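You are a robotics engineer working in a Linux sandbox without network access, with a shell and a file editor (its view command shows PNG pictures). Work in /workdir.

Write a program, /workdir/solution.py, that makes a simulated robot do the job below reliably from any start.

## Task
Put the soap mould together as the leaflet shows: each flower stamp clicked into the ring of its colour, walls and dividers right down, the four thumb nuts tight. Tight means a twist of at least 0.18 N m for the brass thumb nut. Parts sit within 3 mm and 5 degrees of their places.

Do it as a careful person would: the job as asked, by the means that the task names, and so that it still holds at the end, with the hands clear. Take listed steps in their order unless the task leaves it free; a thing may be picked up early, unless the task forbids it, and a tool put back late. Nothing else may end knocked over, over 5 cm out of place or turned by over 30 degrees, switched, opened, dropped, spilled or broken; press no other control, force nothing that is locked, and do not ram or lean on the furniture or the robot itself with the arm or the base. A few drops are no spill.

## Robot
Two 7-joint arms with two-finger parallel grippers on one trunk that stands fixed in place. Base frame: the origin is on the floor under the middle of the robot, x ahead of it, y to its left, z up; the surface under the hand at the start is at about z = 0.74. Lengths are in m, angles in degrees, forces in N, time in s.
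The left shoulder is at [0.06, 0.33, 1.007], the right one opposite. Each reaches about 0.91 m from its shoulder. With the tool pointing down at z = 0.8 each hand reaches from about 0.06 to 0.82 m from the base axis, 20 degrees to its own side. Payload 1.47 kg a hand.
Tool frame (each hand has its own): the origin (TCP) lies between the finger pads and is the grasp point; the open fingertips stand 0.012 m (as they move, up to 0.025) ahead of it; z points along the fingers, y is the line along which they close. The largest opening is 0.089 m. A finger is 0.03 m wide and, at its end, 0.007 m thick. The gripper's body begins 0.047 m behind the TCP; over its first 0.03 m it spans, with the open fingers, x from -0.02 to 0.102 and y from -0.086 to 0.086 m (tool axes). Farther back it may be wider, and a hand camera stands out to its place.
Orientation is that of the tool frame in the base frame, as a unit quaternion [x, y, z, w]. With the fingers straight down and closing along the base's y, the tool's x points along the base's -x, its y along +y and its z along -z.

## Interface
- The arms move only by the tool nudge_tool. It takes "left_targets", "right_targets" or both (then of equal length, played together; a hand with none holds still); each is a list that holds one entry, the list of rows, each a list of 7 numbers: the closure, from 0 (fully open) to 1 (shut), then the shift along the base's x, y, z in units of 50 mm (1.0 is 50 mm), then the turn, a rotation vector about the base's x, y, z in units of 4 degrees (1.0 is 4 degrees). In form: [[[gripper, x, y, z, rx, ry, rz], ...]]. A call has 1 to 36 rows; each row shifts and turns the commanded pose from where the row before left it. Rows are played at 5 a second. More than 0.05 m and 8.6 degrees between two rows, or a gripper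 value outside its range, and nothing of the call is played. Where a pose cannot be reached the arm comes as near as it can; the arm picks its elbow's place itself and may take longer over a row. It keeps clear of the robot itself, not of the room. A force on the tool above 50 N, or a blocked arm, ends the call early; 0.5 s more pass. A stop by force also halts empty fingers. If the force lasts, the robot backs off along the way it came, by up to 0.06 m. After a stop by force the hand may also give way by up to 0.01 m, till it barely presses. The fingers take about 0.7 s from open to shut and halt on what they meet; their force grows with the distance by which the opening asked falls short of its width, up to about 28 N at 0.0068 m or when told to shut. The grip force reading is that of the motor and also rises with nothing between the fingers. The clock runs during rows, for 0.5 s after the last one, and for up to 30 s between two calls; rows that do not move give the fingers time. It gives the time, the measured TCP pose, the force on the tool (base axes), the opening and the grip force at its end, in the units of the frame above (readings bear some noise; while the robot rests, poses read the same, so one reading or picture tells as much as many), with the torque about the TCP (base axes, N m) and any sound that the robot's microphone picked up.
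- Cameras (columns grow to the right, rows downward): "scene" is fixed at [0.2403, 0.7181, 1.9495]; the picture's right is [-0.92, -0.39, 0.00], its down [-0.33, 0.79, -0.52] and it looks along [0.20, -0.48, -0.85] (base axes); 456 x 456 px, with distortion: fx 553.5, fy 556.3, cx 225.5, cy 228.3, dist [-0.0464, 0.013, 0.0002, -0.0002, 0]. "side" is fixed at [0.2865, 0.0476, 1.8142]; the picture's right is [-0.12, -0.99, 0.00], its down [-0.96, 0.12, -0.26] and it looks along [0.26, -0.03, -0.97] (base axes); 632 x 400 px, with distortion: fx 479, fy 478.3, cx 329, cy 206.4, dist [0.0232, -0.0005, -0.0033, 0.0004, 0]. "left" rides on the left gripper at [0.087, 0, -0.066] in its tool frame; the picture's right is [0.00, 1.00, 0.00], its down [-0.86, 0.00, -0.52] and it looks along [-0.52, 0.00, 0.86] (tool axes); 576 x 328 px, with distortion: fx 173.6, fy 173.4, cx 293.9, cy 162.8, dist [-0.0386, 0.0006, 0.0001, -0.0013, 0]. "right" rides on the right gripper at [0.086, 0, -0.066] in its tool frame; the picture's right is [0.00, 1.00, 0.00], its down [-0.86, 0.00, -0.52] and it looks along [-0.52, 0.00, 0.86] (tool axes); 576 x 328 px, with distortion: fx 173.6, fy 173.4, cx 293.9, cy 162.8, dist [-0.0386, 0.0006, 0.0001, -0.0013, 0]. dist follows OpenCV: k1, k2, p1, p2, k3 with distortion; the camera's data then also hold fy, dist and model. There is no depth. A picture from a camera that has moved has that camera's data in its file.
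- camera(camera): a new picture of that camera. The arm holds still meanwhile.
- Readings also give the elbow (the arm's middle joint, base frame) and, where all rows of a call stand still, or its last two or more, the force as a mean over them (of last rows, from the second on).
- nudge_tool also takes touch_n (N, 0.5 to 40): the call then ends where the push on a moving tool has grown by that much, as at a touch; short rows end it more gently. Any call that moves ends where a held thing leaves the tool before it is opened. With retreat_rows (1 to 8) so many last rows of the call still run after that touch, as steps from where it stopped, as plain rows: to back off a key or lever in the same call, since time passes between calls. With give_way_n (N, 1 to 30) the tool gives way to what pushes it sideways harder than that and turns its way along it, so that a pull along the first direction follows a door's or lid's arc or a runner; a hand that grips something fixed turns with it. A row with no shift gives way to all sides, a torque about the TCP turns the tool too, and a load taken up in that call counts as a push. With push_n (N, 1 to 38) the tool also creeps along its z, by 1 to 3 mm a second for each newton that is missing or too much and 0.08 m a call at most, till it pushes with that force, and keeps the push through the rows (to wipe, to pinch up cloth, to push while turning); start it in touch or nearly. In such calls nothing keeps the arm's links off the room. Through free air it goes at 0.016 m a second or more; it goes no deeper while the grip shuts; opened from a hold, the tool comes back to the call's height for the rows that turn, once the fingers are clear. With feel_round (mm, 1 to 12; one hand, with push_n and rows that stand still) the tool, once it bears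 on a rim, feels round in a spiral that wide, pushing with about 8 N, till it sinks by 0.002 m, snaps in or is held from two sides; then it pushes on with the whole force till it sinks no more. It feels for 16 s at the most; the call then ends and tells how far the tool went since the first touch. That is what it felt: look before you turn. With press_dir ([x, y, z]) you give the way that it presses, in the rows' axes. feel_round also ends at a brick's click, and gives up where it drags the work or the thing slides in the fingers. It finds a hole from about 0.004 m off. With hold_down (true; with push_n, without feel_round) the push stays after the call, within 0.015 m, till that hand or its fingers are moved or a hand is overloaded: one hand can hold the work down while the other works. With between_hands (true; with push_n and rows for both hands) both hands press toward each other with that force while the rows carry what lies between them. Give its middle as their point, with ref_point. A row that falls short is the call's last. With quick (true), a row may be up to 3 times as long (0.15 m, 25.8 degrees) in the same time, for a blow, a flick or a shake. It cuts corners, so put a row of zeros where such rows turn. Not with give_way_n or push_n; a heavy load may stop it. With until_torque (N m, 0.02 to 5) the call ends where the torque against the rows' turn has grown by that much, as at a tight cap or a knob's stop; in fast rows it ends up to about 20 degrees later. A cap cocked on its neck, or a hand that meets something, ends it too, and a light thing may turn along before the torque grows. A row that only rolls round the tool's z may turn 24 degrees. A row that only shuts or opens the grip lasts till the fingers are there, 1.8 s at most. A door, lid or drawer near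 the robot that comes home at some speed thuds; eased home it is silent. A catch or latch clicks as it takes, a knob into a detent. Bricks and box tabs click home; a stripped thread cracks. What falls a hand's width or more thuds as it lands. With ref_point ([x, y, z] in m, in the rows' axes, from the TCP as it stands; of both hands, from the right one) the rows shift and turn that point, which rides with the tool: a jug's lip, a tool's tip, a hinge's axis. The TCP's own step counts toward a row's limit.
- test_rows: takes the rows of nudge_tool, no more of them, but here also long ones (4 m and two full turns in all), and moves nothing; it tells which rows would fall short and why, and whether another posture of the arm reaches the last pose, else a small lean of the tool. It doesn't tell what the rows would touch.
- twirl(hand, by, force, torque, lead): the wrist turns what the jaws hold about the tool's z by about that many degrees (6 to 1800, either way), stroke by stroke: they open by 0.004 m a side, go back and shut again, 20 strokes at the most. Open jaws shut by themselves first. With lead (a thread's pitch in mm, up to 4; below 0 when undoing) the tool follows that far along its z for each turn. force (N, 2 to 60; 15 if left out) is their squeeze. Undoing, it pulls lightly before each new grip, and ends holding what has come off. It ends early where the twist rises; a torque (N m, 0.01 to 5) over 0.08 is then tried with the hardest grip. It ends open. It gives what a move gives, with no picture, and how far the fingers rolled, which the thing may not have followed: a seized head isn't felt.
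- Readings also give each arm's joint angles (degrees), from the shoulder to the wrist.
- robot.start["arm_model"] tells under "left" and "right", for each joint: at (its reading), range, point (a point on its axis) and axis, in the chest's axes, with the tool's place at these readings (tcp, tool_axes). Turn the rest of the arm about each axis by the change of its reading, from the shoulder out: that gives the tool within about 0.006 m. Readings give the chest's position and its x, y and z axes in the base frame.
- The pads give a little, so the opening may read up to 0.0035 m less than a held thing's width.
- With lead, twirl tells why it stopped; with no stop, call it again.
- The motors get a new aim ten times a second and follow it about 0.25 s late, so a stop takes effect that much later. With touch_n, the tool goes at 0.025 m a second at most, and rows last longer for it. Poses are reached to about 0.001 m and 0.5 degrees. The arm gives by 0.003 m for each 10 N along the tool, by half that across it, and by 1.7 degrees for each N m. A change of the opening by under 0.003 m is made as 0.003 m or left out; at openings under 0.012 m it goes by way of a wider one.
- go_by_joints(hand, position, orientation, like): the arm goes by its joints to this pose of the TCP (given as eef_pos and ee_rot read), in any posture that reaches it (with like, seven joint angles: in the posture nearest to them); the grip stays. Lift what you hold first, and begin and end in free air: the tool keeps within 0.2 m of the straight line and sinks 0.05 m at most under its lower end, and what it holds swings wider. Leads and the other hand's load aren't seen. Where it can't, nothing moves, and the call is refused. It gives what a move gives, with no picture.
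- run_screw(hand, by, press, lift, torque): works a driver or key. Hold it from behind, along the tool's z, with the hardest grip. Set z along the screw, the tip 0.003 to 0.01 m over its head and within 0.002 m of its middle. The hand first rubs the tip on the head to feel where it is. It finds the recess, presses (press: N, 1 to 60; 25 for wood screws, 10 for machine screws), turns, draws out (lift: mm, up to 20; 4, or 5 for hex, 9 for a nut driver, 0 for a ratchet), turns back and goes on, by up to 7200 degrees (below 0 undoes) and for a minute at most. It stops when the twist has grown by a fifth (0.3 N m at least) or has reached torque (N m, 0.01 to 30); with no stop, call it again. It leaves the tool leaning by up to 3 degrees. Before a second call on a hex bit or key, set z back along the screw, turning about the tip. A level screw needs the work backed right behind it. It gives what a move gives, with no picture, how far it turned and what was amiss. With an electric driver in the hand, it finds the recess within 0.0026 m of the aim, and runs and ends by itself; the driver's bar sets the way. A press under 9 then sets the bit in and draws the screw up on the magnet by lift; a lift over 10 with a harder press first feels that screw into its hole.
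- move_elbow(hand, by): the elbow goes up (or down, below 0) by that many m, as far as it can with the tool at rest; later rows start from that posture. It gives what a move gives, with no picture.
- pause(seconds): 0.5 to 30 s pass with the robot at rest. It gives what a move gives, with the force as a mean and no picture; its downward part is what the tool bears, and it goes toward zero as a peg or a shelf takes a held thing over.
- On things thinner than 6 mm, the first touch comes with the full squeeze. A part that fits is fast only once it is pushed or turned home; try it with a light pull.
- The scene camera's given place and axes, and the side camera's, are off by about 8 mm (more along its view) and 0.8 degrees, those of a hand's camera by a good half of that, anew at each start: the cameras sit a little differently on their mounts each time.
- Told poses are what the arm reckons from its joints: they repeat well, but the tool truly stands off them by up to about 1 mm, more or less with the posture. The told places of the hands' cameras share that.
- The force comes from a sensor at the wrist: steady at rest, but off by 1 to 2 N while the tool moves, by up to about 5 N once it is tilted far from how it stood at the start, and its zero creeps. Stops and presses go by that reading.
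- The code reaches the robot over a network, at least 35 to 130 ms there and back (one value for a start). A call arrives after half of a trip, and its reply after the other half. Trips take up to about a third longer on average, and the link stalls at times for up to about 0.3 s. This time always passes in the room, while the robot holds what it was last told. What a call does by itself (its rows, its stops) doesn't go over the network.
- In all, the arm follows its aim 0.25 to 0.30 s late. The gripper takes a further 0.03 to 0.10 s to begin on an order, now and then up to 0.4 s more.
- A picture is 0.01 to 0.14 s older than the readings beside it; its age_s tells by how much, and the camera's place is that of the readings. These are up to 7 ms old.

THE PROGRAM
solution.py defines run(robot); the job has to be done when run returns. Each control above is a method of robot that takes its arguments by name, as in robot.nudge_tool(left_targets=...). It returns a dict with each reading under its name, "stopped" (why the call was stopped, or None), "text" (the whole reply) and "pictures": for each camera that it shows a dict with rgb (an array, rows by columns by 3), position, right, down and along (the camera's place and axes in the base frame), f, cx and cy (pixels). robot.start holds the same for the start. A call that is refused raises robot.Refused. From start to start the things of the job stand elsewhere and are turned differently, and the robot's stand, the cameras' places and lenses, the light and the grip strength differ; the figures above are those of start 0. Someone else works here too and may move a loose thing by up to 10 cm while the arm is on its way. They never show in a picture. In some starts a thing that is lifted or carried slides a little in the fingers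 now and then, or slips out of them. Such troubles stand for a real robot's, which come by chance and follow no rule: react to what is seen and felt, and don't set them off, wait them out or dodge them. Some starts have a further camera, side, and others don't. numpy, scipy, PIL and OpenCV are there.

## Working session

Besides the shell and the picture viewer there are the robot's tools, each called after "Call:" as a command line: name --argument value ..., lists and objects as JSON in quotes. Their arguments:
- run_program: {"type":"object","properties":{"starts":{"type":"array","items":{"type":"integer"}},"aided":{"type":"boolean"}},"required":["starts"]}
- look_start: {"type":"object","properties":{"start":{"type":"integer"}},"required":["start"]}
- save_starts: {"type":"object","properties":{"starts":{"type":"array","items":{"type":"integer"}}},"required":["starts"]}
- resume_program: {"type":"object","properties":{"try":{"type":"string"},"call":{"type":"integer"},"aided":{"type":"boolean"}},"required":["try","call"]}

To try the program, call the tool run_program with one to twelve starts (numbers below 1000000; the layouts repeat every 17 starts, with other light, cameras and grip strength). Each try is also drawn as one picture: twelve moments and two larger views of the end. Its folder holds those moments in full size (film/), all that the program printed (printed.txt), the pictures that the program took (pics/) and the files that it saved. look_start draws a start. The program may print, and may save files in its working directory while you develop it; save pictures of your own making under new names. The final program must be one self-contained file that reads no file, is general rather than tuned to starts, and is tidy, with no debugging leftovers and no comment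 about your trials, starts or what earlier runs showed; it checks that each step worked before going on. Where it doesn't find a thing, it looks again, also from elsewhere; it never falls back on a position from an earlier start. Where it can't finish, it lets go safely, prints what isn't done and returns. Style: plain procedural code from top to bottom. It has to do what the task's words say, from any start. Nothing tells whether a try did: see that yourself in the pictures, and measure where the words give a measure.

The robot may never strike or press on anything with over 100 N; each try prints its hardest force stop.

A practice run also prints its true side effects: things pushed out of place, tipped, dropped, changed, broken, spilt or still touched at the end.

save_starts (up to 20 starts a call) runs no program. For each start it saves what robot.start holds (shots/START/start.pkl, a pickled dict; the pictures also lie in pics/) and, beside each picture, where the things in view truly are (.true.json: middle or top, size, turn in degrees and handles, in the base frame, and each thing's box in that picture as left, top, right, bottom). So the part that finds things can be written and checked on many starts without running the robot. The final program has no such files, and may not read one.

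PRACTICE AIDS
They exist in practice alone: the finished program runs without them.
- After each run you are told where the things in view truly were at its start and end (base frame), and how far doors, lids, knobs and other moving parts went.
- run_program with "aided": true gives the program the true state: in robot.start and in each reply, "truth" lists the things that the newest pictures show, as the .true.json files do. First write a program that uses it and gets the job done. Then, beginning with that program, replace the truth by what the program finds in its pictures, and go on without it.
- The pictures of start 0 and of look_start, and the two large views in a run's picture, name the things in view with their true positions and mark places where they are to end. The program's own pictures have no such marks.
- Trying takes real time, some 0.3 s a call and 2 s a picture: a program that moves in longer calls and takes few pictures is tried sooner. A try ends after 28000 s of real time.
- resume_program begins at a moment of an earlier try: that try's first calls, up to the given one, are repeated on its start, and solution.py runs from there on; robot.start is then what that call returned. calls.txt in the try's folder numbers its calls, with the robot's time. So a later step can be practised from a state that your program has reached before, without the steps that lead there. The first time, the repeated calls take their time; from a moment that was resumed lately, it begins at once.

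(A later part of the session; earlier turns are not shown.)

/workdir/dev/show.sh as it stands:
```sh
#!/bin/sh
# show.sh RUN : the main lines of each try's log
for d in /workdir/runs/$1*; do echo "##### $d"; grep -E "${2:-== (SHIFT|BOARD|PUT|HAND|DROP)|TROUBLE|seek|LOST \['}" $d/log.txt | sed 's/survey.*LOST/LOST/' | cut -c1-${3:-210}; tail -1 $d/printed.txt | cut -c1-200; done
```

Call:
run_program --starts '[170,171,172,173,174,175,176,177,178,179,180,181]'

```text
start 170: the program ran to its end; ended at 1725 s after 773 calls; force stops 0; side effects: none; picture: runs/028_start170/film.png
truly, at the start (base frame, m): soap mould board middle [0.649, 0.034, 0.783], turned -1.0 degrees; long side wall middle [0.445, 0.236, 0.762], turned -87.0 degrees; blue end wall middle [0.702, -0.185, 0.762], turned 5.0 degrees; wooden clamp bar middle [0.755, -0.262, 0.746], turned -82.0 degrees; long side wall middle [0.553, 0.318, 0.762], turned -78.0 degrees; blue end wall middle [0.73, -0.14, 0.762], turned 9.0 degrees; wooden clamp bar middle [0.705, -0.359, 0.746], turned -83.0 degrees; long divider with two notches middle [0.662, 0.31, 0.77], turned -81.0 degrees; cross divider with one notch middle [0.72, 0.319, 0.77], turned -81.0 degrees; cross divider with one notch middle [0.777, 0.328, 0.77], turned -81.0 degrees; orange flower stamp middle [0.461, -0.087, 0.747], turned 115.0 degrees; orange flower stamp middle [0.615, -0.238, 0.747], turned -93.0 degrees; purple flower stamp middle [0.458, -0.215, 0.747], turned -57.0 degrees; purple flower stamp middle [0.604, -0.141, 0.747], turned -11.0 degrees; green flower stamp middle [0.451, -0.303, 0.747], turned -80.0 degrees; green flower stamp middle [0.537, -0.216, 0.747], turned -100.0 degrees
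truly, at the end (base frame, m): soap mould board middle [0.529, 0.062, 0.783], turned -2.0 degrees; long side wall middle [0.533, 0.149, 0.782], turned 178.0 degrees; blue end wall middle [0.443, 0.065, 0.782], turned -92.0 degrees; wooden clamp bar middle [0.632, 0.058, 0.811], turned -2.0 degrees; long side wall middle [0.526, -0.026, 0.782], turned -2.0 degrees; blue end wall middle [0.617, 0.058, 0.782], turned 88.0 degrees; wooden clamp bar middle [0.427, 0.066, 0.811], turned 178.0 degrees; long divider with two notches middle [0.53, 0.062, 0.782], turned -2.0 degrees; cross divider with one notch middle [0.502, 0.063, 0.783], turned -92.0 degrees; cross divider with one notch middle [0.558, 0.061, 0.783], turned -92.0 degrees; orange flower stamp middle [0.476, 0.104, 0.767], turned 172.0 degrees; orange flower stamp middle [0.473, 0.024, 0.767], turned -18.0 degrees; purple flower stamp middle [0.528, 0.022, 0.767], turned -59.0 degrees; purple flower stamp middle [0.531, 0.102, 0.767], turned 2.0 degrees; green flower stamp middle [0.583, 0.02, 0.767], turned -82.0 degrees; green flower stamp middle [0.586, 0.1, 0.767], turned -103.0 degrees
The mould is assembled.

start 171: the program ran to its end; ended at 1934 s after 853 calls; force stops 0; side effects: none; picture: runs/028_start171/film.png
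truly, at the start (base frame, m): soap mould board middle [0.588, 0.071, 0.783], turned -83.0 degrees; long side wall middle [0.349, 0.343, 0.762], turned -99.0 degrees; blue end wall middle [0.586, -0.117, 0.762], turned 16.0 degrees; wooden clamp bar middle [0.638, -0.323, 0.746], turned -81.0 degrees; long side wall middle [0.435, 0.364, 0.762], turned -73.0 degrees; blue end wall middle [0.588, -0.228, 0.762], turned 26.0 degrees; wooden clamp bar middle [0.716, -0.429, 0.746], turned 95.0 degrees; long divider with two notches middle [0.571, 0.346, 0.77], turned -107.0 degrees; cross divider with one notch middle [0.626, 0.329, 0.77], turned -107.0 degrees; cross divider with one notch middle [0.682, 0.312, 0.77], turned -107.0 degrees; orange flower stamp middle [0.377, -0.105, 0.747], turned -85.0 degrees; orange flower stamp middle [0.464, -0.266, 0.747], turned -76.0 degrees; purple flower stamp middle [0.375, -0.193, 0.747], turned -100.0 degrees; purple flower stamp middle [0.459, -0.112, 0.747], turned -39.0 degrees; green flower stamp middle [0.377, -0.35, 0.747], turned 103.0 degrees; green flower stamp middle [0.444, -0.178, 0.747], turned -117.0 degrees
truly, at the end (base frame, m): soap mould board middle [0.57, 0.053, 0.783], turned -82.0 degrees; long side wall middle [0.483, 0.04, 0.782], turned -82.0 degrees; blue end wall middle [0.557, 0.139, 0.782], turned -172.0 degrees; wooden clamp bar middle [0.585, -0.049, 0.811], turned -82.0 degrees; long side wall middle [0.657, 0.066, 0.782], turned 98.0 degrees; blue end wall middle [0.583, -0.033, 0.782], turned 8.0 degrees; wooden clamp bar middle [0.556, 0.155, 0.811], turned 98.0 degrees; long divider with two notches middle [0.57, 0.053, 0.782], turned -82.0 degrees; cross divider with one notch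 middle [0.566, 0.08, 0.783], turned 8.0 degrees; cross divider with one notch middle [0.575, 0.025, 0.783], turned 8.0 degrees; orange flower stamp middle [0.602, 0.113, 0.767], turned -93.0 degrees; orange flower stamp middle [0.522, 0.102, 0.767], turned -111.0 degrees; purple flower stamp middle [0.53, 0.047, 0.767], turned -107.0 degrees; purple flower stamp middle [0.609, 0.059, 0.767], turned 29.0 degrees; green flower stamp middle [0.538, -0.007, 0.767], turned 66.0 degrees; green flower stamp middle [0.617, 0.004, 0.767], turned -125.0 degrees
The mould is assembled.

start 172: the program ran to its end; ended at 1840 s after 811 calls; force stops 0; side effects: none; picture: runs/028_start172/film.png
truly, at the start (base frame, m): soap mould board middle [0.608, 0.022, 0.783], turned -97.0 degrees; long side wall middle [0.357, 0.264, 0.762], turned -90.0 degrees; blue end wall middle [0.586, -0.149, 0.762], turned 6.0 degrees; wooden clamp bar middle [0.513, -0.396, 0.746], turned -65.0 degrees; long side wall middle [0.407, 0.27, 0.762], turned -92.0 degrees; blue end wall middle [0.603, -0.271, 0.762], turned 158.0 degrees; wooden clamp bar middle [0.601, -0.551, 0.746], turned -118.0 degrees; long divider with two notches middle [0.568, 0.303, 0.77], turned -114.0 degrees; cross divider with one notch middle [0.621, 0.279, 0.77], turned -114.0 degrees; cross divider with one notch middle [0.674, 0.255, 0.77], turned -114.0 degrees; orange flower stamp middle [0.297, -0.128, 0.747], turned 150.0 degrees; orange flower stamp middle [0.35, -0.363, 0.747], turned -66.0 degrees; purple flower stamp middle [0.394, -0.138, 0.747], turned -67.0 degrees; purple flower stamp middle [0.482, -0.28, 0.747], turned -82.0 degrees; green flower stamp middle [0.288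, -0.312, 0.747], turned 56.0 degrees; green flower stamp middle [0.391, -0.209, 0.747], turned -106.0 degrees
truly, at the end (base frame, m): soap mould board middle [0.568, 0.023, 0.783], turned -97.0 degrees; long side wall middle [0.481, 0.033, 0.782], turned -97.0 degrees; blue end wall middle [0.558, -0.064, 0.782], turned -7.0 degrees; wooden clamp bar middle [0.58, 0.125, 0.811], turned 83.0 degrees; long side wall middle [0.655, 0.013, 0.782], turned 83.0 degrees; blue end wall middle [0.579, 0.109, 0.782], turned 173.0 degrees; wooden clamp bar middle [0.555, -0.079, 0.811], turned -97.0 degrees; long divider with two notches middle [0.568, 0.023, 0.782], turned -97.0 degrees; cross divider with one notch middle [0.572, 0.05, 0.783], turned -6.0 degrees; cross divider with one notch middle [0.565, -0.005, 0.783], turned -7.0 degrees; orange flower stamp middle [0.614, 0.073, 0.767], turned 143.0 degrees; orange flower stamp middle [0.535, 0.082, 0.767], turned -73.0 degrees; purple flower stamp middle [0.607, 0.018, 0.767], turned -74.0 degrees; purple flower stamp middle [0.528, 0.028, 0.767], turned -88.0 degrees; green flower stamp middle [0.521, -0.027, 0.767], turned 50.0 degrees; green flower stamp middle [0.601, -0.037, 0.767], turned -112.0 degrees
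The mould is assembled.

start 173: the program ran to its end; ended at 1868 s after 830 calls; force stops 0; side effects: none; picture: runs/028_start173/film.png
truly, at the start (base frame, m): soap mould board middle [0.692, -0.034, 0.783], turned 81.0 degrees; long side wall middle [0.497, 0.208, 0.762], turned -101.0 degrees; blue end wall middle [0.701, -0.24, 0.762], turned 162.0 degrees; wooden clamp bar middle [0.581, -0.555, 0.746], turned -104.0 degrees; long side wall middle [0.583, 0.265, 0.762], turned -104.0 degrees; blue end wall middle [0.655, -0.359, 0.762], turned 45.0 degrees; wooden clamp bar middle [0.671, -0.464, 0.746], turned -94.0 degrees; long divider with two notches middle [0.677, 0.215, 0.77], turned -75.0 degrees; cross divider with one notch middle [0.733, 0.23, 0.77], turned -75.0 degrees; cross divider with one notch middle [0.79, 0.244, 0.77], turned -75.0 degrees; orange flower stamp middle [0.494, -0.15, 0.747], turned -119.0 degrees; orange flower stamp middle [0.557, -0.346, 0.747], turned -112.0 degrees; purple flower stamp middle [0.461, -0.323, 0.747], turned 163.0 degrees; purple flower stamp middle [0.578, -0.212, 0.747], turned -53.0 degrees; green flower stamp middle [0.462, -0.385, 0.747], turned -97.0 degrees; green flower stamp middle [0.507, -0.215, 0.747], turned 3.0 degrees
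truly, at the end (base frame, m): soap mould board middle [0.531, -0.034, 0.783], turned 81.0 degrees; long side wall middle [0.445, -0.02, 0.782], turned -99.0 degrees; blue end wall middle [0.544, 0.053, 0.782], turned 171.0 degrees; wooden clamp bar middle [0.514, -0.136, 0.811], turned -99.0 degrees; long side wall middle [0.618, -0.047, 0.782], turned 81.0 degrees; blue end wall middle [0.518, -0.119, 0.782], turned -9.0 degrees; wooden clamp bar middle [0.548, 0.068, 0.811], turned 81.0 degrees; long divider with two notches middle [0.531, -0.033, 0.782], turned -99.0 degrees; cross divider with one notch middle [0.528, -0.06, 0.783], turned -9.0 degrees; cross divider with one notch middle [0.535, -0.006, 0.783], turned 171.0 degrees; orange flower stamp middle [0.483, -0.082, 0.767], turned -114.0 degrees; orange flower stamp middle [0.562, -0.094, 0.767], turned -106.0 degrees; purple flower stamp middle [0.491, -0.027, 0.767], turned 170.0 degrees; purple flower stamp middle [0.57, -0.04, 0.767], turned -17.0 degrees; green flower stamp middle [0.5, 0.027, 0.767], turned -91.0 degrees; green flower stamp middle [0.579, 0.014, 0.767], turned 9.0 degrees
The mould is assembled.

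start 174: the program crashed; ended at 2014 s after 922 calls; force stops 0; side effects: mould nut is still touched; picture: runs/028_start174/film.png
truly, at the start (base frame, m): soap mould board middle [0.541, 0.115, 0.783], turned -82.0 degrees; long side wall middle [0.317, 0.367, 0.762], turned -84.0 degrees; blue end wall middle [0.582, -0.064, 0.762], turned 6.0 degrees; wooden clamp bar middle [0.565, -0.195, 0.746], turned -94.0 degrees; long side wall middle [0.386, 0.415, 0.762], turned 101.0 degrees; blue end wall middle [0.539, -0.124, 0.762], turned 0.0 degrees; wooden clamp bar middle [0.595, -0.306, 0.746], turned 79.0 degrees; long divider with two notches middle [0.5, 0.415, 0.77], turned -82.0 degrees; cross divider with one notch middle [0.558, 0.423, 0.77], turned -82.0 degrees; cross divider with one notch middle [0.615, 0.431, 0.77], turned -82.0 degrees; orange flower stamp middle [0.356, -0.068, 0.747], turned 82.0 degrees; orange flower stamp middle [0.409, -0.186, 0.747], turned -90.0 degrees; purple flower stamp middle [0.33, -0.138, 0.747], turned -87.0 degrees; purple flower stamp middle [0.366, 0.01, 0.747], turned 162.0 degrees; green flower stamp middle [0.411, -0.243, 0.747], turned -21.0 degrees; green flower stamp middle [0.396, -0.121, 0.747], turned -96.0 degrees
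truly, at the end (base frame, m): soap mould board middle [0.52, 0.096, 0.783], turned -82.0 degrees; long side wall middle [0.433, 0.085, 0.782], turned -82.0 degrees; blue end wall middle [0.508, 0.183, 0.782], turned -172.0 degrees; wooden clamp bar middle [0.535, -0.005, 0.811], turned -82.0 degrees; long side wall middle [0.607, 0.109, 0.782], turned 98.0 degrees; blue end wall middle [0.532, 0.01, 0.782], turned 8.0 degrees; wooden clamp bar middle [0.506, 0.199, 0.811], turned 98.0 degrees; long divider with two notches middle [0.52, 0.097, 0.782], turned -82.0 degrees; cross divider with one notch middle [0.516, 0.124, 0.783], turned 8.0 degrees; cross divider with one notch middle [0.524, 0.069, 0.783], turned 8.0 degrees; orange flower stamp middle [0.552, 0.156, 0.767], turned 75.0 degrees; orange flower stamp middle [0.473, 0.145, 0.767], turned -97.0 degrees; purple flower stamp middle [0.48, 0.091, 0.767], turned -94.0 degrees; purple flower stamp middle [0.56, 0.102, 0.767], turned 154.0 degrees; green flower stamp middle [0.488, 0.036, 0.767], turned -28.0 degrees; green flower stamp middle [0.567, 0.047, 0.767], turned -118.0 degrees
Traceback (most recent call last):
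  File "solution.py", line 1768, in run
    assemble()
    ~~~~~~~~^^
  File "solution.py", line 1758, in assemble
    withdraw()
    ~~~~~~~~^^
  File "solution.py", line 1718, in withdraw
    put_back(hand)
    ~~~~~~~~^^^^^^
  File "solution.py", line 1790, in <lambda>
    old=globals()[name]; globals()[name]=lambda *a,**k: f(old,*a,**k)
                                                        ~^^^^^^^^^^^^
  File "solution.py", line 1861, in _
    note('== PUT BACK',h); return old(h)
                                  ~~~^^^
  File "solution.py", line 1501, in put_back
    put_down(hand, spot)
    ~~~~~~~~^^^^^^^^^^^^
  File "solution.py", line 1483, in put_down
    goal = spot @ inv(part["held"])
           ~~~~~^~~~~~~~~~~~~~~~~~~
ValueError: matmul: Input operand 0 does not have enough dimensions (has 0, gufunc core with signature (n?,k),(k,m?)->(n?,m?) requires 1)

start 175: the program ran to its end; ended at 2108 s after 944 calls; force stops 0; side effects: none; picture: runs/028_start175/film.png
truly, at the start (base frame, m): soap mould board middle [0.695, 0.2, 0.783], turned -91.0 degrees; long side wall middle [0.429, 0.435, 0.762], turned -81.0 degrees; blue end wall middle [0.72, 0.009, 0.762], turned -7.0 degrees; wooden clamp bar middle [0.855, -0.117, 0.746], turned -89.0 degrees; long side wall middle [0.482, 0.526, 0.762], turned -88.0 degrees; blue end wall middle [0.705, -0.042, 0.762], turned 6.0 degrees; wooden clamp bar middle [0.668, -0.321, 0.746], turned -84.0 degrees; long divider with two notches middle [0.605, 0.437, 0.77], turned -63.0 degrees; cross divider with one notch middle [0.656, 0.463, 0.77], turned -63.0 degrees; cross divider with one notch middle [0.708, 0.489, 0.77], turned -63.0 degrees; orange flower stamp middle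 [0.469, 0.014, 0.747], turned -73.0 degrees; orange flower stamp middle [0.667, -0.127, 0.747], turned -114.0 degrees; purple flower stamp middle [0.493, -0.059, 0.747], turned -112.0 degrees; purple flower stamp middle [0.521, 0.07, 0.747], turned -157.0 degrees; green flower stamp middle [0.475, -0.216, 0.747], turned -30.0 degrees; green flower stamp middle [0.593, -0.016, 0.747], turned -83.0 degrees
truly, at the end (base frame, m): soap mould board middle [0.494, 0.11, 0.783], turned -90.0 degrees; long side wall middle [0.407, 0.111, 0.782], turned -90.0 degrees; blue end wall middle [0.495, 0.024, 0.782], turned 0.0 degrees; wooden clamp bar middle [0.495, 0.213, 0.811], turned 90.0 degrees; long side wall middle [0.582, 0.11, 0.782], turned 90.0 degrees; blue end wall middle [0.496, 0.198, 0.782], turned 180.0 degrees; wooden clamp bar middle [0.494, 0.008, 0.811], turned -90.0 degrees; long divider with two notches middle [0.495, 0.111, 0.782], turned -90.0 degrees; cross divider with one notch middle [0.495, 0.083, 0.782], turned 0.0 degrees; cross divider with one notch middle [0.495, 0.138, 0.782], turned 0.0 degrees; orange flower stamp middle [0.535, 0.165, 0.767], turned -57.0 degrees; orange flower stamp middle [0.455, 0.165, 0.767], turned -100.0 degrees; purple flower stamp middle [0.534, 0.11, 0.767], turned -112.0 degrees; purple flower stamp middle [0.454, 0.11, 0.767], turned -142.0 degrees; green flower stamp middle [0.454, 0.055, 0.767], turned -29.0 degrees; green flower stamp middle [0.534, 0.055, 0.767], turned -83.0 degrees
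The mould is assembled.

start 176: the program ran to its end; ended at 1903 s after 848 calls; force stops 0; side effects: none; picture: runs/028_start176/film.png
truly, at the start (base frame, m): soap mould board middle [0.704, 0.015, 0.783], turned -88.0 degrees; long side wall middle [0.45, 0.308, 0.762], turned -71.0 degrees; blue end wall middle [0.723, -0.168, 0.762], turned 9.0 degrees; wooden clamp bar middle [0.784, -0.283, 0.746], turned 99.0 degrees; long side wall middle [0.53, 0.317, 0.762], turned -84.0 degrees; blue end wall middle [0.699, -0.216, 0.762], turned 3.0 degrees; wooden clamp bar middle [0.81, -0.38, 0.746], turned -95.0 degrees; long divider with two notches middle [0.631, 0.281, 0.77], turned -100.0 degrees; cross divider with one notch middle [0.688, 0.27, 0.77], turned -100.0 degrees; cross divider with one notch middle [0.745, 0.26, 0.77], turned -100.0 degrees; orange flower stamp middle [0.498, -0.057, 0.747], turned -120.0 degrees; orange flower stamp middle [0.599, -0.363, 0.747], turned 31.0 degrees; purple flower stamp middle [0.499, -0.208, 0.747], turned -73.0 degrees; purple flower stamp middle [0.561, -0.185, 0.747], turned -49.0 degrees; green flower stamp middle [0.522, -0.377, 0.747], turned -94.0 degrees; green flower stamp middle [0.557, -0.285, 0.747], turned -75.0 degrees
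truly, at the end (base frame, m): soap mould board middle [0.533, -0.022, 0.783], turned -87.0 degrees; long side wall middle [0.446, -0.027, 0.782], turned -87.0 degrees; blue end wall middle [0.53, 0.065, 0.782], turned -177.0 degrees; wooden clamp bar middle [0.529, 0.081, 0.811], turned 93.0 degrees; long side wall middle [0.621, -0.018, 0.782], turned 93.0 degrees; blue end wall middle [0.538, -0.109, 0.782], turned 3.0 degrees; wooden clamp bar middle [0.539, -0.126, 0.811], turned -87.0 degrees; long divider with two notches middle [0.534, -0.022, 0.782], turned -87.0 degrees; cross divider with one notch middle [0.533, 0.005, 0.783], turned 3.0 degrees; cross divider with one notch middle [0.535, -0.05, 0.783], turned 3.0 degrees; orange flower stamp middle [0.491, 0.031, 0.767], turned -117.0 degrees; orange flower stamp middle [0.571, 0.034, 0.767], turned 33.0 degrees; purple flower stamp middle [0.493, -0.024, 0.767], turned -71.0 degrees; purple flower stamp middle [0.573, -0.02, 0.767], turned -61.0 degrees; green flower stamp middle [0.496, -0.079, 0.767], turned -92.0 degrees; green flower stamp middle [0.576, -0.075, 0.767], turned -73.0 degrees
The mould is assembled.

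start 177: the program ran to its end; ended at 2117 s after 971 calls; force stops 0; side effects: none; picture: runs/028_start177/film.png
truly, at the start (base frame, m): soap mould board middle [0.709, 0.049, 0.783], turned -94.0 degrees; long side wall middle [0.495, 0.4, 0.762], turned -98.0 degrees; blue end wall middle [0.73, -0.133, 0.762], turned 7.0 degrees; wooden clamp bar middle [0.699, -0.272, 0.746], turned -78.0 degrees; long side wall middle [0.556, 0.31, 0.762], turned -87.0 degrees; blue end wall middle [0.807, -0.2, 0.762], turned 6.0 degrees; wooden clamp bar middle [0.715, -0.424, 0.746], turned -74.0 degrees; long divider with two notches middle [0.661, 0.297, 0.77], turned -83.0 degrees; cross divider with one notch middle [0.719, 0.304, 0.77], turned -83.0 degrees; cross divider with one notch middle [0.776, 0.31, 0.77], turned -83.0 degrees; orange flower stamp middle [0.515, -0.033, 0.747], turned -120.0 degrees; orange flower stamp middle [0.525, -0.345, 0.747], turned 53.0 degrees; purple flower stamp middle [0.516, -0.099, 0.747], turned -83.0 degrees; purple flower stamp middle [0.597, -0.131, 0.747], turned -132.0 degrees; green flower stamp middle [0.484, -0.215, 0.747], turned -113.0 degrees; green flower stamp middle [0.557, -0.201, 0.747], turned -77.0 degrees
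truly, at the end (base frame, m): soap mould board middle [0.538, 0.058, 0.783], turned -94.0 degrees; long side wall middle [0.45, 0.064, 0.782], turned -94.0 degrees; blue end wall middle [0.531, -0.029, 0.782], turned -4.0 degrees; wooden clamp bar middle [0.546, 0.16, 0.811], turned 86.0 degrees; long side wall middle [0.625, 0.052, 0.782], turned 86.0 degrees; blue end wall middle [0.543, 0.145, 0.782], turned 176.0 degrees; wooden clamp bar middle [0.531, -0.045, 0.811], turned -94.0 degrees; long divider with two notches middle [0.537, 0.058, 0.782], turned -94.0 degrees; cross divider with one notch middle [0.535, 0.03, 0.783], turned 176.0 degrees; cross divider with one notch middle [0.539, 0.085, 0.783], turned 176.0 degrees; orange flower stamp middle [0.582, 0.11, 0.767], turned -126.0 degrees; orange flower stamp middle [0.502, 0.115, 0.767], turned 49.0 degrees; purple flower stamp middle [0.578, 0.055, 0.767], turned -107.0 degrees; purple flower stamp middle [0.498, 0.061, 0.767], turned -167.0 degrees; green flower stamp middle [0.494, 0.006, 0.767], turned -117.0 degrees; green flower stamp middle [0.574, 0.0, 0.767], turned -81.0 degrees
The mould is assembled.

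start 178: the program ran to its end; ended at 1905 s after 873 calls; force stops 0; side effects: none; picture: runs/028_start178/film.png
truly, at the start (base frame, m): soap mould board middle [0.679, 0.062, 0.783], turned -175.0 degrees; long side wall middle [0.48, 0.306, 0.762], turned -83.0 degrees; blue end wall middle [0.721, -0.107, 0.762], turned -8.0 degrees; wooden clamp bar middle [0.767, -0.244, 0.746], turned -89.0 degrees; long side wall middle [0.541, 0.405, 0.762], turned 92.0 degrees; blue end wall middle [0.789, -0.171, 0.762], turned 15.0 degrees; wooden clamp bar middle [0.843, -0.354, 0.746], turned -102.0 degrees; long divider with two notches middle [0.646, 0.273, 0.77], turned -77.0 degrees; cross divider with one notch middle [0.703, 0.285, 0.77], turned -77.0 degrees; cross divider with one notch middle [0.759, 0.298, 0.77], turned -77.0 degrees; orange flower stamp middle [0.474, -0.16, 0.747], turned -11.0 degrees; orange flower stamp middle [0.565, -0.371, 0.747], turned 130.0 degrees; purple flower stamp middle [0.479, -0.27, 0.747], turned -151.0 degrees; purple flower stamp middle [0.502, -0.052, 0.747], turned -121.0 degrees; green flower stamp middle [0.497, -0.342, 0.747], turned 19.0 degrees; green flower stamp middle [0.551, -0.246, 0.747], turned 119.0 degrees
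truly, at the end (base frame, m): soap mould board middle [0.54, 0.034, 0.783], turned -174.0 degrees; long side wall middle [0.551, -0.053, 0.782], turned 7.0 degrees; blue end wall middle [0.454, 0.023, 0.782], turned -83.0 degrees; wooden clamp bar middle [0.642, 0.045, 0.811], turned 7.0 degrees; long side wall middle [0.53, 0.121, 0.782], turned -174.0 degrees; blue end wall middle [0.627, 0.044, 0.782], turned 97.0 degrees; wooden clamp bar middle [0.438, 0.022, 0.811], turned -174.0 degrees; long divider with two notches middle [0.541, 0.033, 0.782], turned 7.0 degrees; cross divider with one notch middle [0.513, 0.03, 0.783], turned -83.0 degrees; cross divider with one notch middle [0.568, 0.037, 0.783], turned -83.0 degrees; orange flower stamp middle [0.591, 0.08, 0.767], turned -5.0 degrees; orange flower stamp middle [0.6, 0.0, 0.767], turned 136.0 degrees; purple flower stamp middle [0.545, -0.006, 0.767], turned -143.0 degrees; purple flower stamp middle [0.536, 0.073, 0.767], turned -76.0 degrees; green flower stamp middle [0.49, -0.012, 0.767], turned 24.0 degrees; green flower stamp middle [0.481, 0.067, 0.767], turned 122.0 degrees
The mould is assembled.

start 179: the program ran to its end; ended at 2029 s after 903 calls; force stops 0; side effects: none; picture: runs/028_start179/film.png
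truly, at the start (base frame, m): soap mould board middle [0.648, 0.005, 0.783], turned -163.0 degrees; long side wall middle [0.429, 0.329, 0.762], turned -76.0 degrees; blue end wall middle [0.723, -0.21, 0.762], turned 3.0 degrees; wooden clamp bar middle [0.656, -0.328, 0.746], turned -83.0 degrees; long side wall middle [0.527, 0.328, 0.762], turned -75.0 degrees; blue end wall middle [0.637, -0.265, 0.762], turned -4.0 degrees; wooden clamp bar middle [0.603, -0.485, 0.746], turned -155.0 degrees; long divider with two notches middle [0.637, 0.267, 0.77], turned -77.0 degrees; cross divider with one notch middle [0.693, 0.28, 0.77], turned -77.0 degrees; cross divider with one notch middle [0.75, 0.292, 0.77], turned -77.0 degrees; orange flower stamp middle [0.435, -0.089, 0.747], turned 74.0 degrees; orange flower stamp middle [0.486, -0.347, 0.747], turned 17.0 degrees; purple flower stamp middle [0.418, -0.236, 0.747], turned -122.0 degrees; purple flower stamp middle [0.433, -0.172, 0.747], turned 23.0 degrees; green flower stamp middle [0.472, -0.408, 0.747], turned -131.0 degrees; green flower stamp middle [0.55, -0.206, 0.747], turned -70.0 degrees
truly, at the end (base frame, m): soap mould board middle [0.509, 0.003, 0.783], turned -163.0 degrees; long side wall middle [0.484, 0.087, 0.782], turned -163.0 degrees; blue end wall middle [0.593, 0.029, 0.782], turned 107.0 degrees; wooden clamp bar middle [0.607, 0.033, 0.811], turned 17.0 degrees; long side wall middle [0.535, -0.081, 0.782], turned 17.0 degrees; blue end wall middle [0.426, -0.023, 0.782], turned -73.0 degrees; wooden clamp bar middle [0.411, -0.027, 0.811], turned -163.0 degrees; long divider with two notches middle [0.51, 0.003, 0.782], turned -163.0 degrees; cross divider with one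 notch middle [0.484, -0.005, 0.783], turned -73.0 degrees; cross divider with one notch middle [0.536, 0.011, 0.783], turned -73.0 degrees; orange flower stamp middle [0.55, 0.057, 0.767], turned 73.0 degrees; orange flower stamp middle [0.573, -0.019, 0.767], turned 4.0 degrees; purple flower stamp middle [0.52, -0.035, 0.767], turned -134.0 degrees; purple flower stamp middle [0.497, 0.041, 0.767], turned 101.0 degrees; green flower stamp middle [0.468, -0.051, 0.767], turned -129.0 degrees; green flower stamp middle [0.445, 0.025, 0.767], turned -114.0 degrees
The mould is assembled.

start 180: the program ran to its end; ended at 1949 s after 879 calls; force stops 0; side effects: none; picture: runs/028_start180/film.png
truly, at the start (base frame, m): soap mould board middle [0.636, 0.097, 0.783], turned -114.0 degrees; long side wall middle [0.413, 0.462, 0.762], turned -92.0 degrees; blue end wall middle [0.634, -0.09, 0.762], turned 0.0 degrees; wooden clamp bar middle [0.665, -0.268, 0.746], turned 95.0 degrees; long side wall middle [0.479, 0.416, 0.762], turned -93.0 degrees; blue end wall middle [0.657, -0.169, 0.762], turned 19.0 degrees; wooden clamp bar middle [0.712, -0.4, 0.746], turned 74.0 degrees; long divider with two notches middle [0.54, 0.392, 0.77], turned -83.0 degrees; cross divider with one notch middle [0.597, 0.399, 0.77], turned -83.0 degrees; cross divider with one notch middle [0.655, 0.407, 0.77], turned -83.0 degrees; orange flower stamp middle [0.408, -0.103, 0.747], turned -177.0 degrees; orange flower stamp middle [0.517, -0.268, 0.747], turned -124.0 degrees; purple flower stamp middle [0.417, -0.168, 0.747], turned -93.0 degrees; purple flower stamp middle [0.487, -0.1, 0.747], turned -91.0 degrees; green flower stamp middle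 [0.374, -0.234, 0.747], turned 14.0 degrees; green flower stamp middle [0.517, -0.173, 0.747], turned 55.0 degrees
truly, at the end (base frame, m): soap mould board middle [0.508, 0.069, 0.783], turned -113.0 degrees; long side wall middle [0.427, 0.104, 0.782], turned -113.0 degrees; blue end wall middle [0.474, -0.01, 0.782], turned -23.0 degrees; wooden clamp bar middle [0.547, 0.163, 0.811], turned 67.0 degrees; long side wall middle [0.589, 0.035, 0.782], turned 67.0 degrees; blue end wall middle [0.542, 0.15, 0.782], turned 157.0 degrees; wooden clamp bar middle [0.468, -0.025, 0.811], turned -113.0 degrees; long divider with two notches middle [0.508, 0.069, 0.782], turned -113.0 degrees; cross divider with one notch middle [0.497, 0.044, 0.783], turned -23.0 degrees; cross divider with one notch middle [0.52, 0.094, 0.783], turned -23.0 degrees; orange flower stamp middle [0.492, 0.135, 0.767], turned -169.0 degrees; orange flower stamp middle [0.566, 0.104, 0.767], turned -87.0 degrees; purple flower stamp middle [0.471, 0.085, 0.767], turned -85.0 degrees; purple flower stamp middle [0.545, 0.054, 0.767], turned -84.0 degrees; green flower stamp middle [0.45, 0.034, 0.767], turned 22.0 degrees; green flower stamp middle [0.523, 0.003, 0.767], turned 77.0 degrees
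The mould is assembled.

start 181: the program ran to its end; ended at 1849 s after 821 calls; force stops 0; side effects: none; picture: runs/028_start181/film.png
truly, at the start (base frame, m): soap mould board middle [0.555, -0.018, 0.783], turned 90.0 degrees; long side wall middle [0.398, 0.283, 0.762], turned -78.0 degrees; blue end wall middle [0.58, -0.202, 0.762], turned -175.0 degrees; wooden clamp bar middle [0.746, -0.373, 0.746], turned 99.0 degrees; long side wall middle [0.514, 0.288, 0.762], turned -100.0 degrees; blue end wall middle [0.666, -0.279, 0.762], turned 0.0 degrees; wooden clamp bar middle [0.6, -0.519, 0.746], turned -116.0 degrees; long divider with two notches middle [0.604, 0.238, 0.77], turned -78.0 degrees; cross divider with one notch middle [0.66, 0.25, 0.77], turned -78.0 degrees; cross divider with one notch middle [0.717, 0.262, 0.77], turned -78.0 degrees; orange flower stamp middle [0.325, -0.237, 0.747], turned 71.0 degrees; orange flower stamp middle [0.38, -0.39, 0.747], turned -98.0 degrees; purple flower stamp middle [0.367, -0.332, 0.747], turned -82.0 degrees; purple flower stamp middle [0.414, -0.208, 0.747], turned 163.0 degrees; green flower stamp middle [0.32, -0.393, 0.747], turned 120.0 degrees; green flower stamp middle [0.472, -0.278, 0.747], turned -105.0 degrees
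truly, at the end (base frame, m): soap mould board middle [0.554, -0.017, 0.783], turned 90.0 degrees; long side wall middle [0.467, -0.017, 0.782], turned -90.0 degrees; blue end wall middle [0.556, 0.07, 0.782], turned 180.0 degrees; wooden clamp bar middle [0.555, 0.087, 0.811], turned 90.0 degrees; long side wall middle [0.643, -0.017, 0.782], turned 90.0 degrees; blue end wall middle [0.555, -0.104, 0.782], turned 0.0 degrees; wooden clamp bar middle [0.554, -0.121, 0.811], turned -90.0 degrees; long divider with two notches middle [0.555, -0.017, 0.782], turned -90.0 degrees; cross divider with one notch middle [0.555, -0.044, 0.783], turned 0.0 degrees; cross divider with one notch middle [0.556, 0.01, 0.783], turned 0.0 degrees; orange flower stamp middle [0.514, -0.072, 0.767], turned 70.0 degrees; orange flower stamp middle [0.594, -0.072, 0.767], turned -53.0 degrees; purple flower stamp middle [0.514, -0.017, 0.767], turned -81.0 degrees; purple flower stamp middle [0.594, -0.017, 0.767], turned 163.0 degrees; green flower stamp middle [0.514, 0.038, 0.767], turned 120.0 degrees; green flower stamp middle [0.594, 0.038, 0.767], turned -105.0 degrees
The mould is assembled.
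```

```bash
cd /workdir/dev; ./show.sh 028 "== (PUT|HAND|DROP)|TROUBLE|seek|LOST \['|thud|crack" 190 | sed 's#/workdir/runs/##'
```

```text
##### 028_start170
The mould is assembled.
##### 028_start171
#607 t878 TROUBLE the right arm did not get to its place (stopped in row 5 (right hand): the held thing left the tool; the commanded pose is now the measured one) ['advance', 'fit_part', 'in
#636 t948    seek True bar pal @[ 715 -429  746] [-174    0    0] 0.96/1067 cpu5
#763 t1598    ! nudge_tool (477.1 -224.2 873.9 y-168.6) o0.0 heard: thud / stopped in row 16 (right hand): the held thing left the tool; the commanded pose is now the measured one
#763 t1598 TROUBLE the right arm did not get to its place (stopped in row 16 (right hand): the held thing left the tool; the commanded pose is now the measured one) ['advance', 'fit_part', '
#791 t1661    seek True nut yel @[ 419 -304  748] [-152    0  180] 0.88/256 cpu4
#826 t1728    seek True nut yel @[ 399 -290  748] [10  0  0] 0.92/252 cpu5
The mould is assembled.
##### 028_start172
#400 t608 TROUBLE the right arm did not get to its place (out of reach) ['advance', 'fit_part', 'insert', 'travel', 'move']
#401 t610 == PUT BACK right
#449 t707    ! nudge_tool (572.9 -132.7 892.1 y162.8) o0.0 heard: thud / stopped in row 13 (right hand): the held thing left the tool; the commanded pose is now the measured one
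#449 t707 TROUBLE the right arm did not get to its place (stopped in row 13 (right hand): the held thing left the tool; the commanded pose is now the measured one) ['advance', 'fit_part', 'i
#477 t772    seek True end wall blu @[ 611 -201  763] [160   0   0] 0.97/915 cpu4
The mould is assembled.
##### 028_start173
#120 t251 TROUBLE the nut is not where it was ['assemble', 'step', 'bring_board', 'shift_part', 'take']
#146 t310    seek True nut yel @[516 -15 748] [-25   0   0] 0.86/258 cpu4
The mould is assembled.
##### 028_start174
#275 t434 TROUBLE the left arm did not get to its place (stopped in row 5 (left hand): the held thing left the tool; the commanded pose is now the measured one) ['advance', 'fit_part', 'inse
#303 t497    seek True side wall whi @[318 365 762] [-84   0   0] 0.98/1393 cpu25
#476 t757 TROUBLE the left arm did not get to its place (stopped in row 6 (left hand): the held thing left the tool; the commanded pose is now the measured one) ['advance', 'fit_part', 'inse
#503 t820    seek True long divider yel @[500 415 771] [-82   0   0] 0.92/634 cpu5
#586 t946 TROUBLE the left arm did not get to its place (stopped in row 5 (left hand): the held thing left the tool; the commanded pose is now the measured one) ['advance', 'fit_part', 'inse
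#613 t1011    seek True cross divider yel @[615 433 771] [98  0  0] 0.93/630 cpu4
#625 t1044 TROUBLE the cross divider has slid too far in the fingers ['advance', 'fit_part', 'insert', 'line_up', 'measure_load']
#627 t1050 == PUT BACK left
#777 t1285    ! nudge_tool (361.8 177.7 874.4 y145.2) o0.0 heard: thud / stopped in row 10 (left hand): the held thing left the tool; the commanded pose is now the measured one
#777 t1285 TROUBLE the left arm did not get to its place (stopped in row 10 (left hand): the held thing left the tool; the commanded pose is now the measured one) ['advance', 'fit_part', 'in
#804 t1344    seek True nut yel @[377 345 748] [-84   0 180] 0.86/257 cpu5
#921 t2012 TROUBLE the left arm did not get to its place (out of reach) ['advance', 'shift_part', 'put_down', 'travel', 'move']
#922 t2014 == PUT BACK left
ValueError: matmul: Input operand 0 does not have enough dimensions (has 0, gufunc core with signature (n?,k),(k,m?)->(n?,m?) requires 1)
##### 028_start175
#205 t390 TROUBLE the board did not follow the hands ['assemble', 'step', 'bring_board', 'shift_board']
#406 t697 TROUBLE the stamp is not where it was ['assemble', 'step', 'advance', 'fit_part', 'take']
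#434 t768    seek True stamp ora @[618 -82 745] [-177    0    0] 0.98/184 cpu5
The mould is assembled.
##### 028_start176
The mould is assembled.
##### 028_start177
#174 t346 TROUBLE the left arm did not get to its place (stopped in row 14 (left hand): the held thing left the tool; the commanded pose is now the measured one) ['advance', 'fit_part', 'ins
#201 t406    seek True stamp pur @[590 -19 766] [38  0  0] 0.89/219 cpu5
#505 t812 TROUBLE the right arm did not get to its place (stopped in row 8 (right hand): the held thing left the tool; the commanded pose is now the measured one) ['advance', 'fit_part', 'in
#533 t882    seek True end wall blu @[ 728 -134  763] [8 0 0] 0.97/1013 cpu4
#679 t1091 TROUBLE the cross divider has slid too far in the fingers ['advance', 'fit_part', 'insert', 'line_up', 'measure_load']
#681 t1098 == PUT BACK left
The mould is assembled.
##### 028_start178
#218 t380 TROUBLE the stamp is not where it was ['assemble', 'step', 'advance', 'fit_part', 'take']
#245 t440    seek True stamp gre @[ 630 -217  746] [110   0   0] 0.97/191 cpu4
The mould is assembled.
##### 028_start179
#620 t946 TROUBLE the bar is not where it was ['assemble', 'step', 'advance', 'fit_part', 'take']
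#648 t1013    seek True bar pal @[ 625 -238  746] [8 0 0] 0.99/1090 cpu5
#764 t1340 TROUBLE the nut has slid too far in the fingers ['advance', 'fit_part', 'insert', 'line_up', 'measure_load']
#765 t1342 == PUT BACK left
The mould is assembled.
##### 028_start180
#53 t138    ! nudge_tool (458.7 246.7 874.1 y120.2) o0.0 heard: thud / stopped in row 8 (left hand): the held thing left the tool; the commanded pose is now the measured one
#53 t138 TROUBLE the left arm did not get to its place (stopped in row 8 (left hand): the held thing left the tool; the commanded pose is now the measured one) ['bring_board', 'shift_part', 
#80 t199    seek True nut yel @[381 160 748] [152   0   0] 0.89/254 cpu6
#80 t199    seek True nut yel @[407 190 748] [139   0   0] 0.89/257 cpu5
#554 t860 TROUBLE the long divider has slid too far in the fingers ['advance', 'fit_part', 'insert', 'line_up', 'measure_load']
#556 t868 == PUT BACK left
The mould is assembled.
##### 028_start181
#379 t543 TROUBLE the right arm did not get to its place (stopped in row 6 (right hand): the held thing left the tool; the commanded pose is now the measured one) ['advance', 'fit_part', 'in
#406 t604    seek True end wall blu @[ 576 -230  746] [-165    0  -90] 0.97/631 cpu4
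#447 t706 == HAND OVER
The mould is assembled.
```

View /workdir/runs/028_start177/film.png

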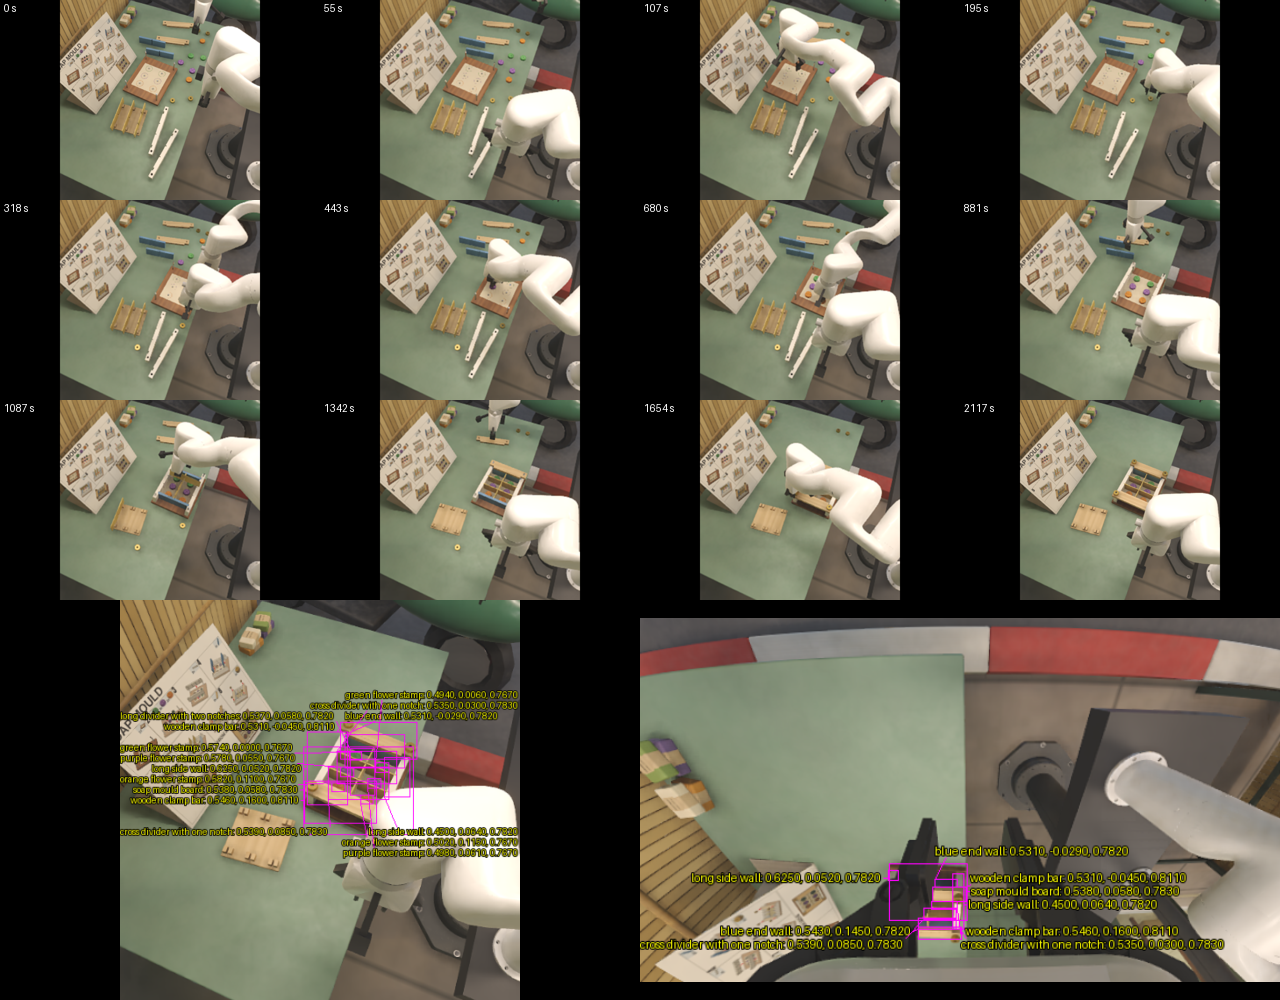

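```bash
cd /workdir/runs; ls 028_start172 | grep -v pkl; grep -B4 -A3 "^#400 .*TROUBLE" 028_start172/log.txt | cut -c1-420; echo; grep -B6 -A1 "^#921 .*TROUBLE" 028_start174/log.txt | cut -c1-420; echo; grep -B9 -A8 "^#205 .*TROUBLE" 028_start175/log.txt | cut -c1-260
```

```text
calls.txt
film
film.png
log.txt
pics
printed.txt
solution.py
#392 t589 == FIT end wall blu @[ 603 -271  763] [158   0   0] -> (578.3 109.1 760.7 y173.5) right c0.0 g(0.0 0.0 47.0 y-0.0) tilt0 o36
#396 t598    measure end wall [ 0.5  0.2 -0.  -0. ] 1.00/109 0.93/110
#398 t602    measure end wall [-0.2 -0.1  0.3 -0. ] 1.00/214 0.93/217
#400 t608    ! nudge_tool (579.2 50.5 892.1 y170.9) o12.1 right hand out of reach, approached as far as the arm can: row 20 (row 20: joint 1 at its end (1 is at the shoulder); short by 0.03 m and 1.0 degrees)
#400 t608 TROUBLE the right arm did not get to its place (out of reach) ['advance', 'fit_part', 'insert', 'travel', 'move']
#401 t610 == PUT BACK right
#414 t624    bear 4 floor777.6 end (603.8 -271.2 787.9 y157.5) side1.1 n12 796.3:-0 794.4:0 793.1:-0 791.2:0 789.7:-0 788.1:0 787.8:2 787.8:4 787.9:1
#428 t658    mould [-0.1  0.  -0.8 -0. ] 0.88

#912 t1984 == ROUND [623.   0.]
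#912 t1984    mould [-0.8 -0.2 -0.1 -0.1] 0.83 | nut [ 0.4 -1.4 -0.  -0.   0.   0. ] 0.92/253
#912 t1984 == SHIFT nut yel @[377 345 748] [-84   0 180] -> nut yel @[400 340 752] [-84   0 -90] left c7.7 g(0.0 0.0 -14.4 y165.0) tilt160 o49
#917 t2002    measure nut [-0.1  0.1 -0.1  0. ] 0.85/60
#919 t2005    measure nut [-0.  -0.2  0.1  0. ] 0.73/130
#921 t2012    ! nudge_tool (377.2 337.9 877.5 y-173.8) o26.7 left hand out of reach, approached as far as the arm can: row 28 (row 28: the arm would meet the robot's body; short by 0.0 m and 5.0 degrees)
#921 t2012 TROUBLE the left arm did not get to its place (out of reach) ['advance', 'shift_part', 'put_down', 'travel', 'move']
#922 t2014 == PUT BACK left

#163 t312 == SHIFT nut yel @[503 241 748] [0 0 0] -> nut yel @[560 360 748] [0 0 0] left c0.0 g(0.0 0.0 29.0 y-90.0) tilt0 o49
#167 t328    measure nut [ 0.4 -0.4  0.2  0. ] 0.76/51
#169 t331    measure nut [ 0.2  0.1  0.  -0. ] 0.79/99
#183 t348    bear 4 floor759.0 end (560.1 359.8 768.5 y-90.0) side1.5 n12 777.5:-0 776.2:-0 774.5:-0 772.0:0 770.9:-0 769.5:-0 768.5:3 768.4:5 768.5:0
#186 t351    measure nut [0.1 0.9 0.1 0. ] 0.73/52
#186 t351 == BOARD (695.4 200.8 760.0 y88.9) -> (495.4 100.8 760.0 y88.9)
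#189 t356    mould [ 0.1 -0.3  0.3 -0. ] 0.93
#193 t366    mould [-0.1  0.1 -0.3 -0. ] 0.87
#205 t390    mould [-0.1 -1.2  0.3  0.7] 0.52
#205 t390 TROUBLE the board did not follow the hands ['assemble', 'step', 'bring_board', 'shift_board']
#220 t429    mould [-0.   0.  -0.4 -0. ] 0.89
#220 t429    mould [-0.  -0.  -0.1  0. ] 0.89
#220 t429    mould [ 0.9 -0.2 -2.1 -0.1] 0.29
#233 t456 == ROUND [560. 361.]
#233 t456 == FIT stamp pur @[493 -59 745] [0 0 0] -> (536.0 109.2 759.9 y-0.5) left c0.0 g(0.0 0.0 26.5 y90.0) tilt0 o58
#236 t465    measure stamp [ 0.8  0.6  0.  -0. ] 0.88/41
#238 t468    measure stamp [-0.2 -0.2  0.7  0. ] 0.91/88
#241 t475    mould [0.3 0.1 0.5 0. ] 0.94
```

```bash
cd /workdir/runs; grep -h "twirl" 028_start170/log.txt | cut -c1-330; for d in 028_*; do echo $d $(grep twirl $d/log.txt | grep -oE "rolled [a-z ]*[0-9]+|torque asked" | grep -oE "[0-9]+|torque" | tr '\n' ' '); done
```

```text
#688 t1060    ! twirl (425.3 151.5 852.2 y46.9) o39.6 fingers rolled: 1030.0 / strokes: 7
#689 t1120    ! twirl (426.5 152.3 851.0 y46.3) o39.6 fingers rolled: 900.0 / strokes: 6
#690 t1153    ! twirl (426.4 152.2 850.7 y-136.7) o39.6 fingers rolled: 223.0 / strokes: 4 / stopped: the twist at the wrist rose to the torque asked for
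#715 t1247    ! twirl (634.9 -30.8 852.1 y37.7) o41.3 fingers rolled: 1040.0 / strokes: 7
#716 t1306    ! twirl (635.8 -30.7 849.9 y37.6) o41.3 fingers rolled: 900.0 / strokes: 6
#717 t1340    ! twirl (635.2 -31.0 849.9 y-143.8) o40.3 fingers rolled: 213.0 / strokes: 4 / stopped: the twist at the wrist rose to the torque asked for
#741 t1433    ! twirl (419.0 -22.4 851.9 y67.7) o39.6 fingers rolled: 1010.0 / strokes: 7
#742 t1492    ! twirl (419.2 -22.1 849.6 y67.5) o39.6 fingers rolled: 900.0 / strokes: 6
#743 t1525    ! twirl (418.8 -22.2 849.6 y-136.9) o39.6 fingers rolled: 258.0 / strokes: 4 / stopped: the twist at the wrist rose to the torque asked for
#765 t1621    ! twirl (640.4 144.9 852.2 y-17.4) o40.3 fingers rolled: 1050.0 / strokes: 7
#766 t1680    ! twirl (640.7 144.8 850.6 y-17.8) o39.6 fingers rolled: 900.0 / strokes: 6
#767 t1714    ! twirl (640.9 145.3 850.1 y-178.1) o39.6 fingers rolled: 207.0 / strokes: 4 / stopped: the twist at the wrist rose to the torque asked for
028_start170 torque torque torque torque
028_start171 torque torque torque torque
028_start172 torque torque torque torque
028_start173 torque torque torque torque
028_start174 torque torque torque
028_start175 torque torque torque torque
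028_start176 torque torque torque torque
028_start177 torque torque torque torque
028_start178 torque torque torque torque
028_start179 torque torque torque torque
028_start180 torque torque torque torque
028_start181 torque torque torque torque
```

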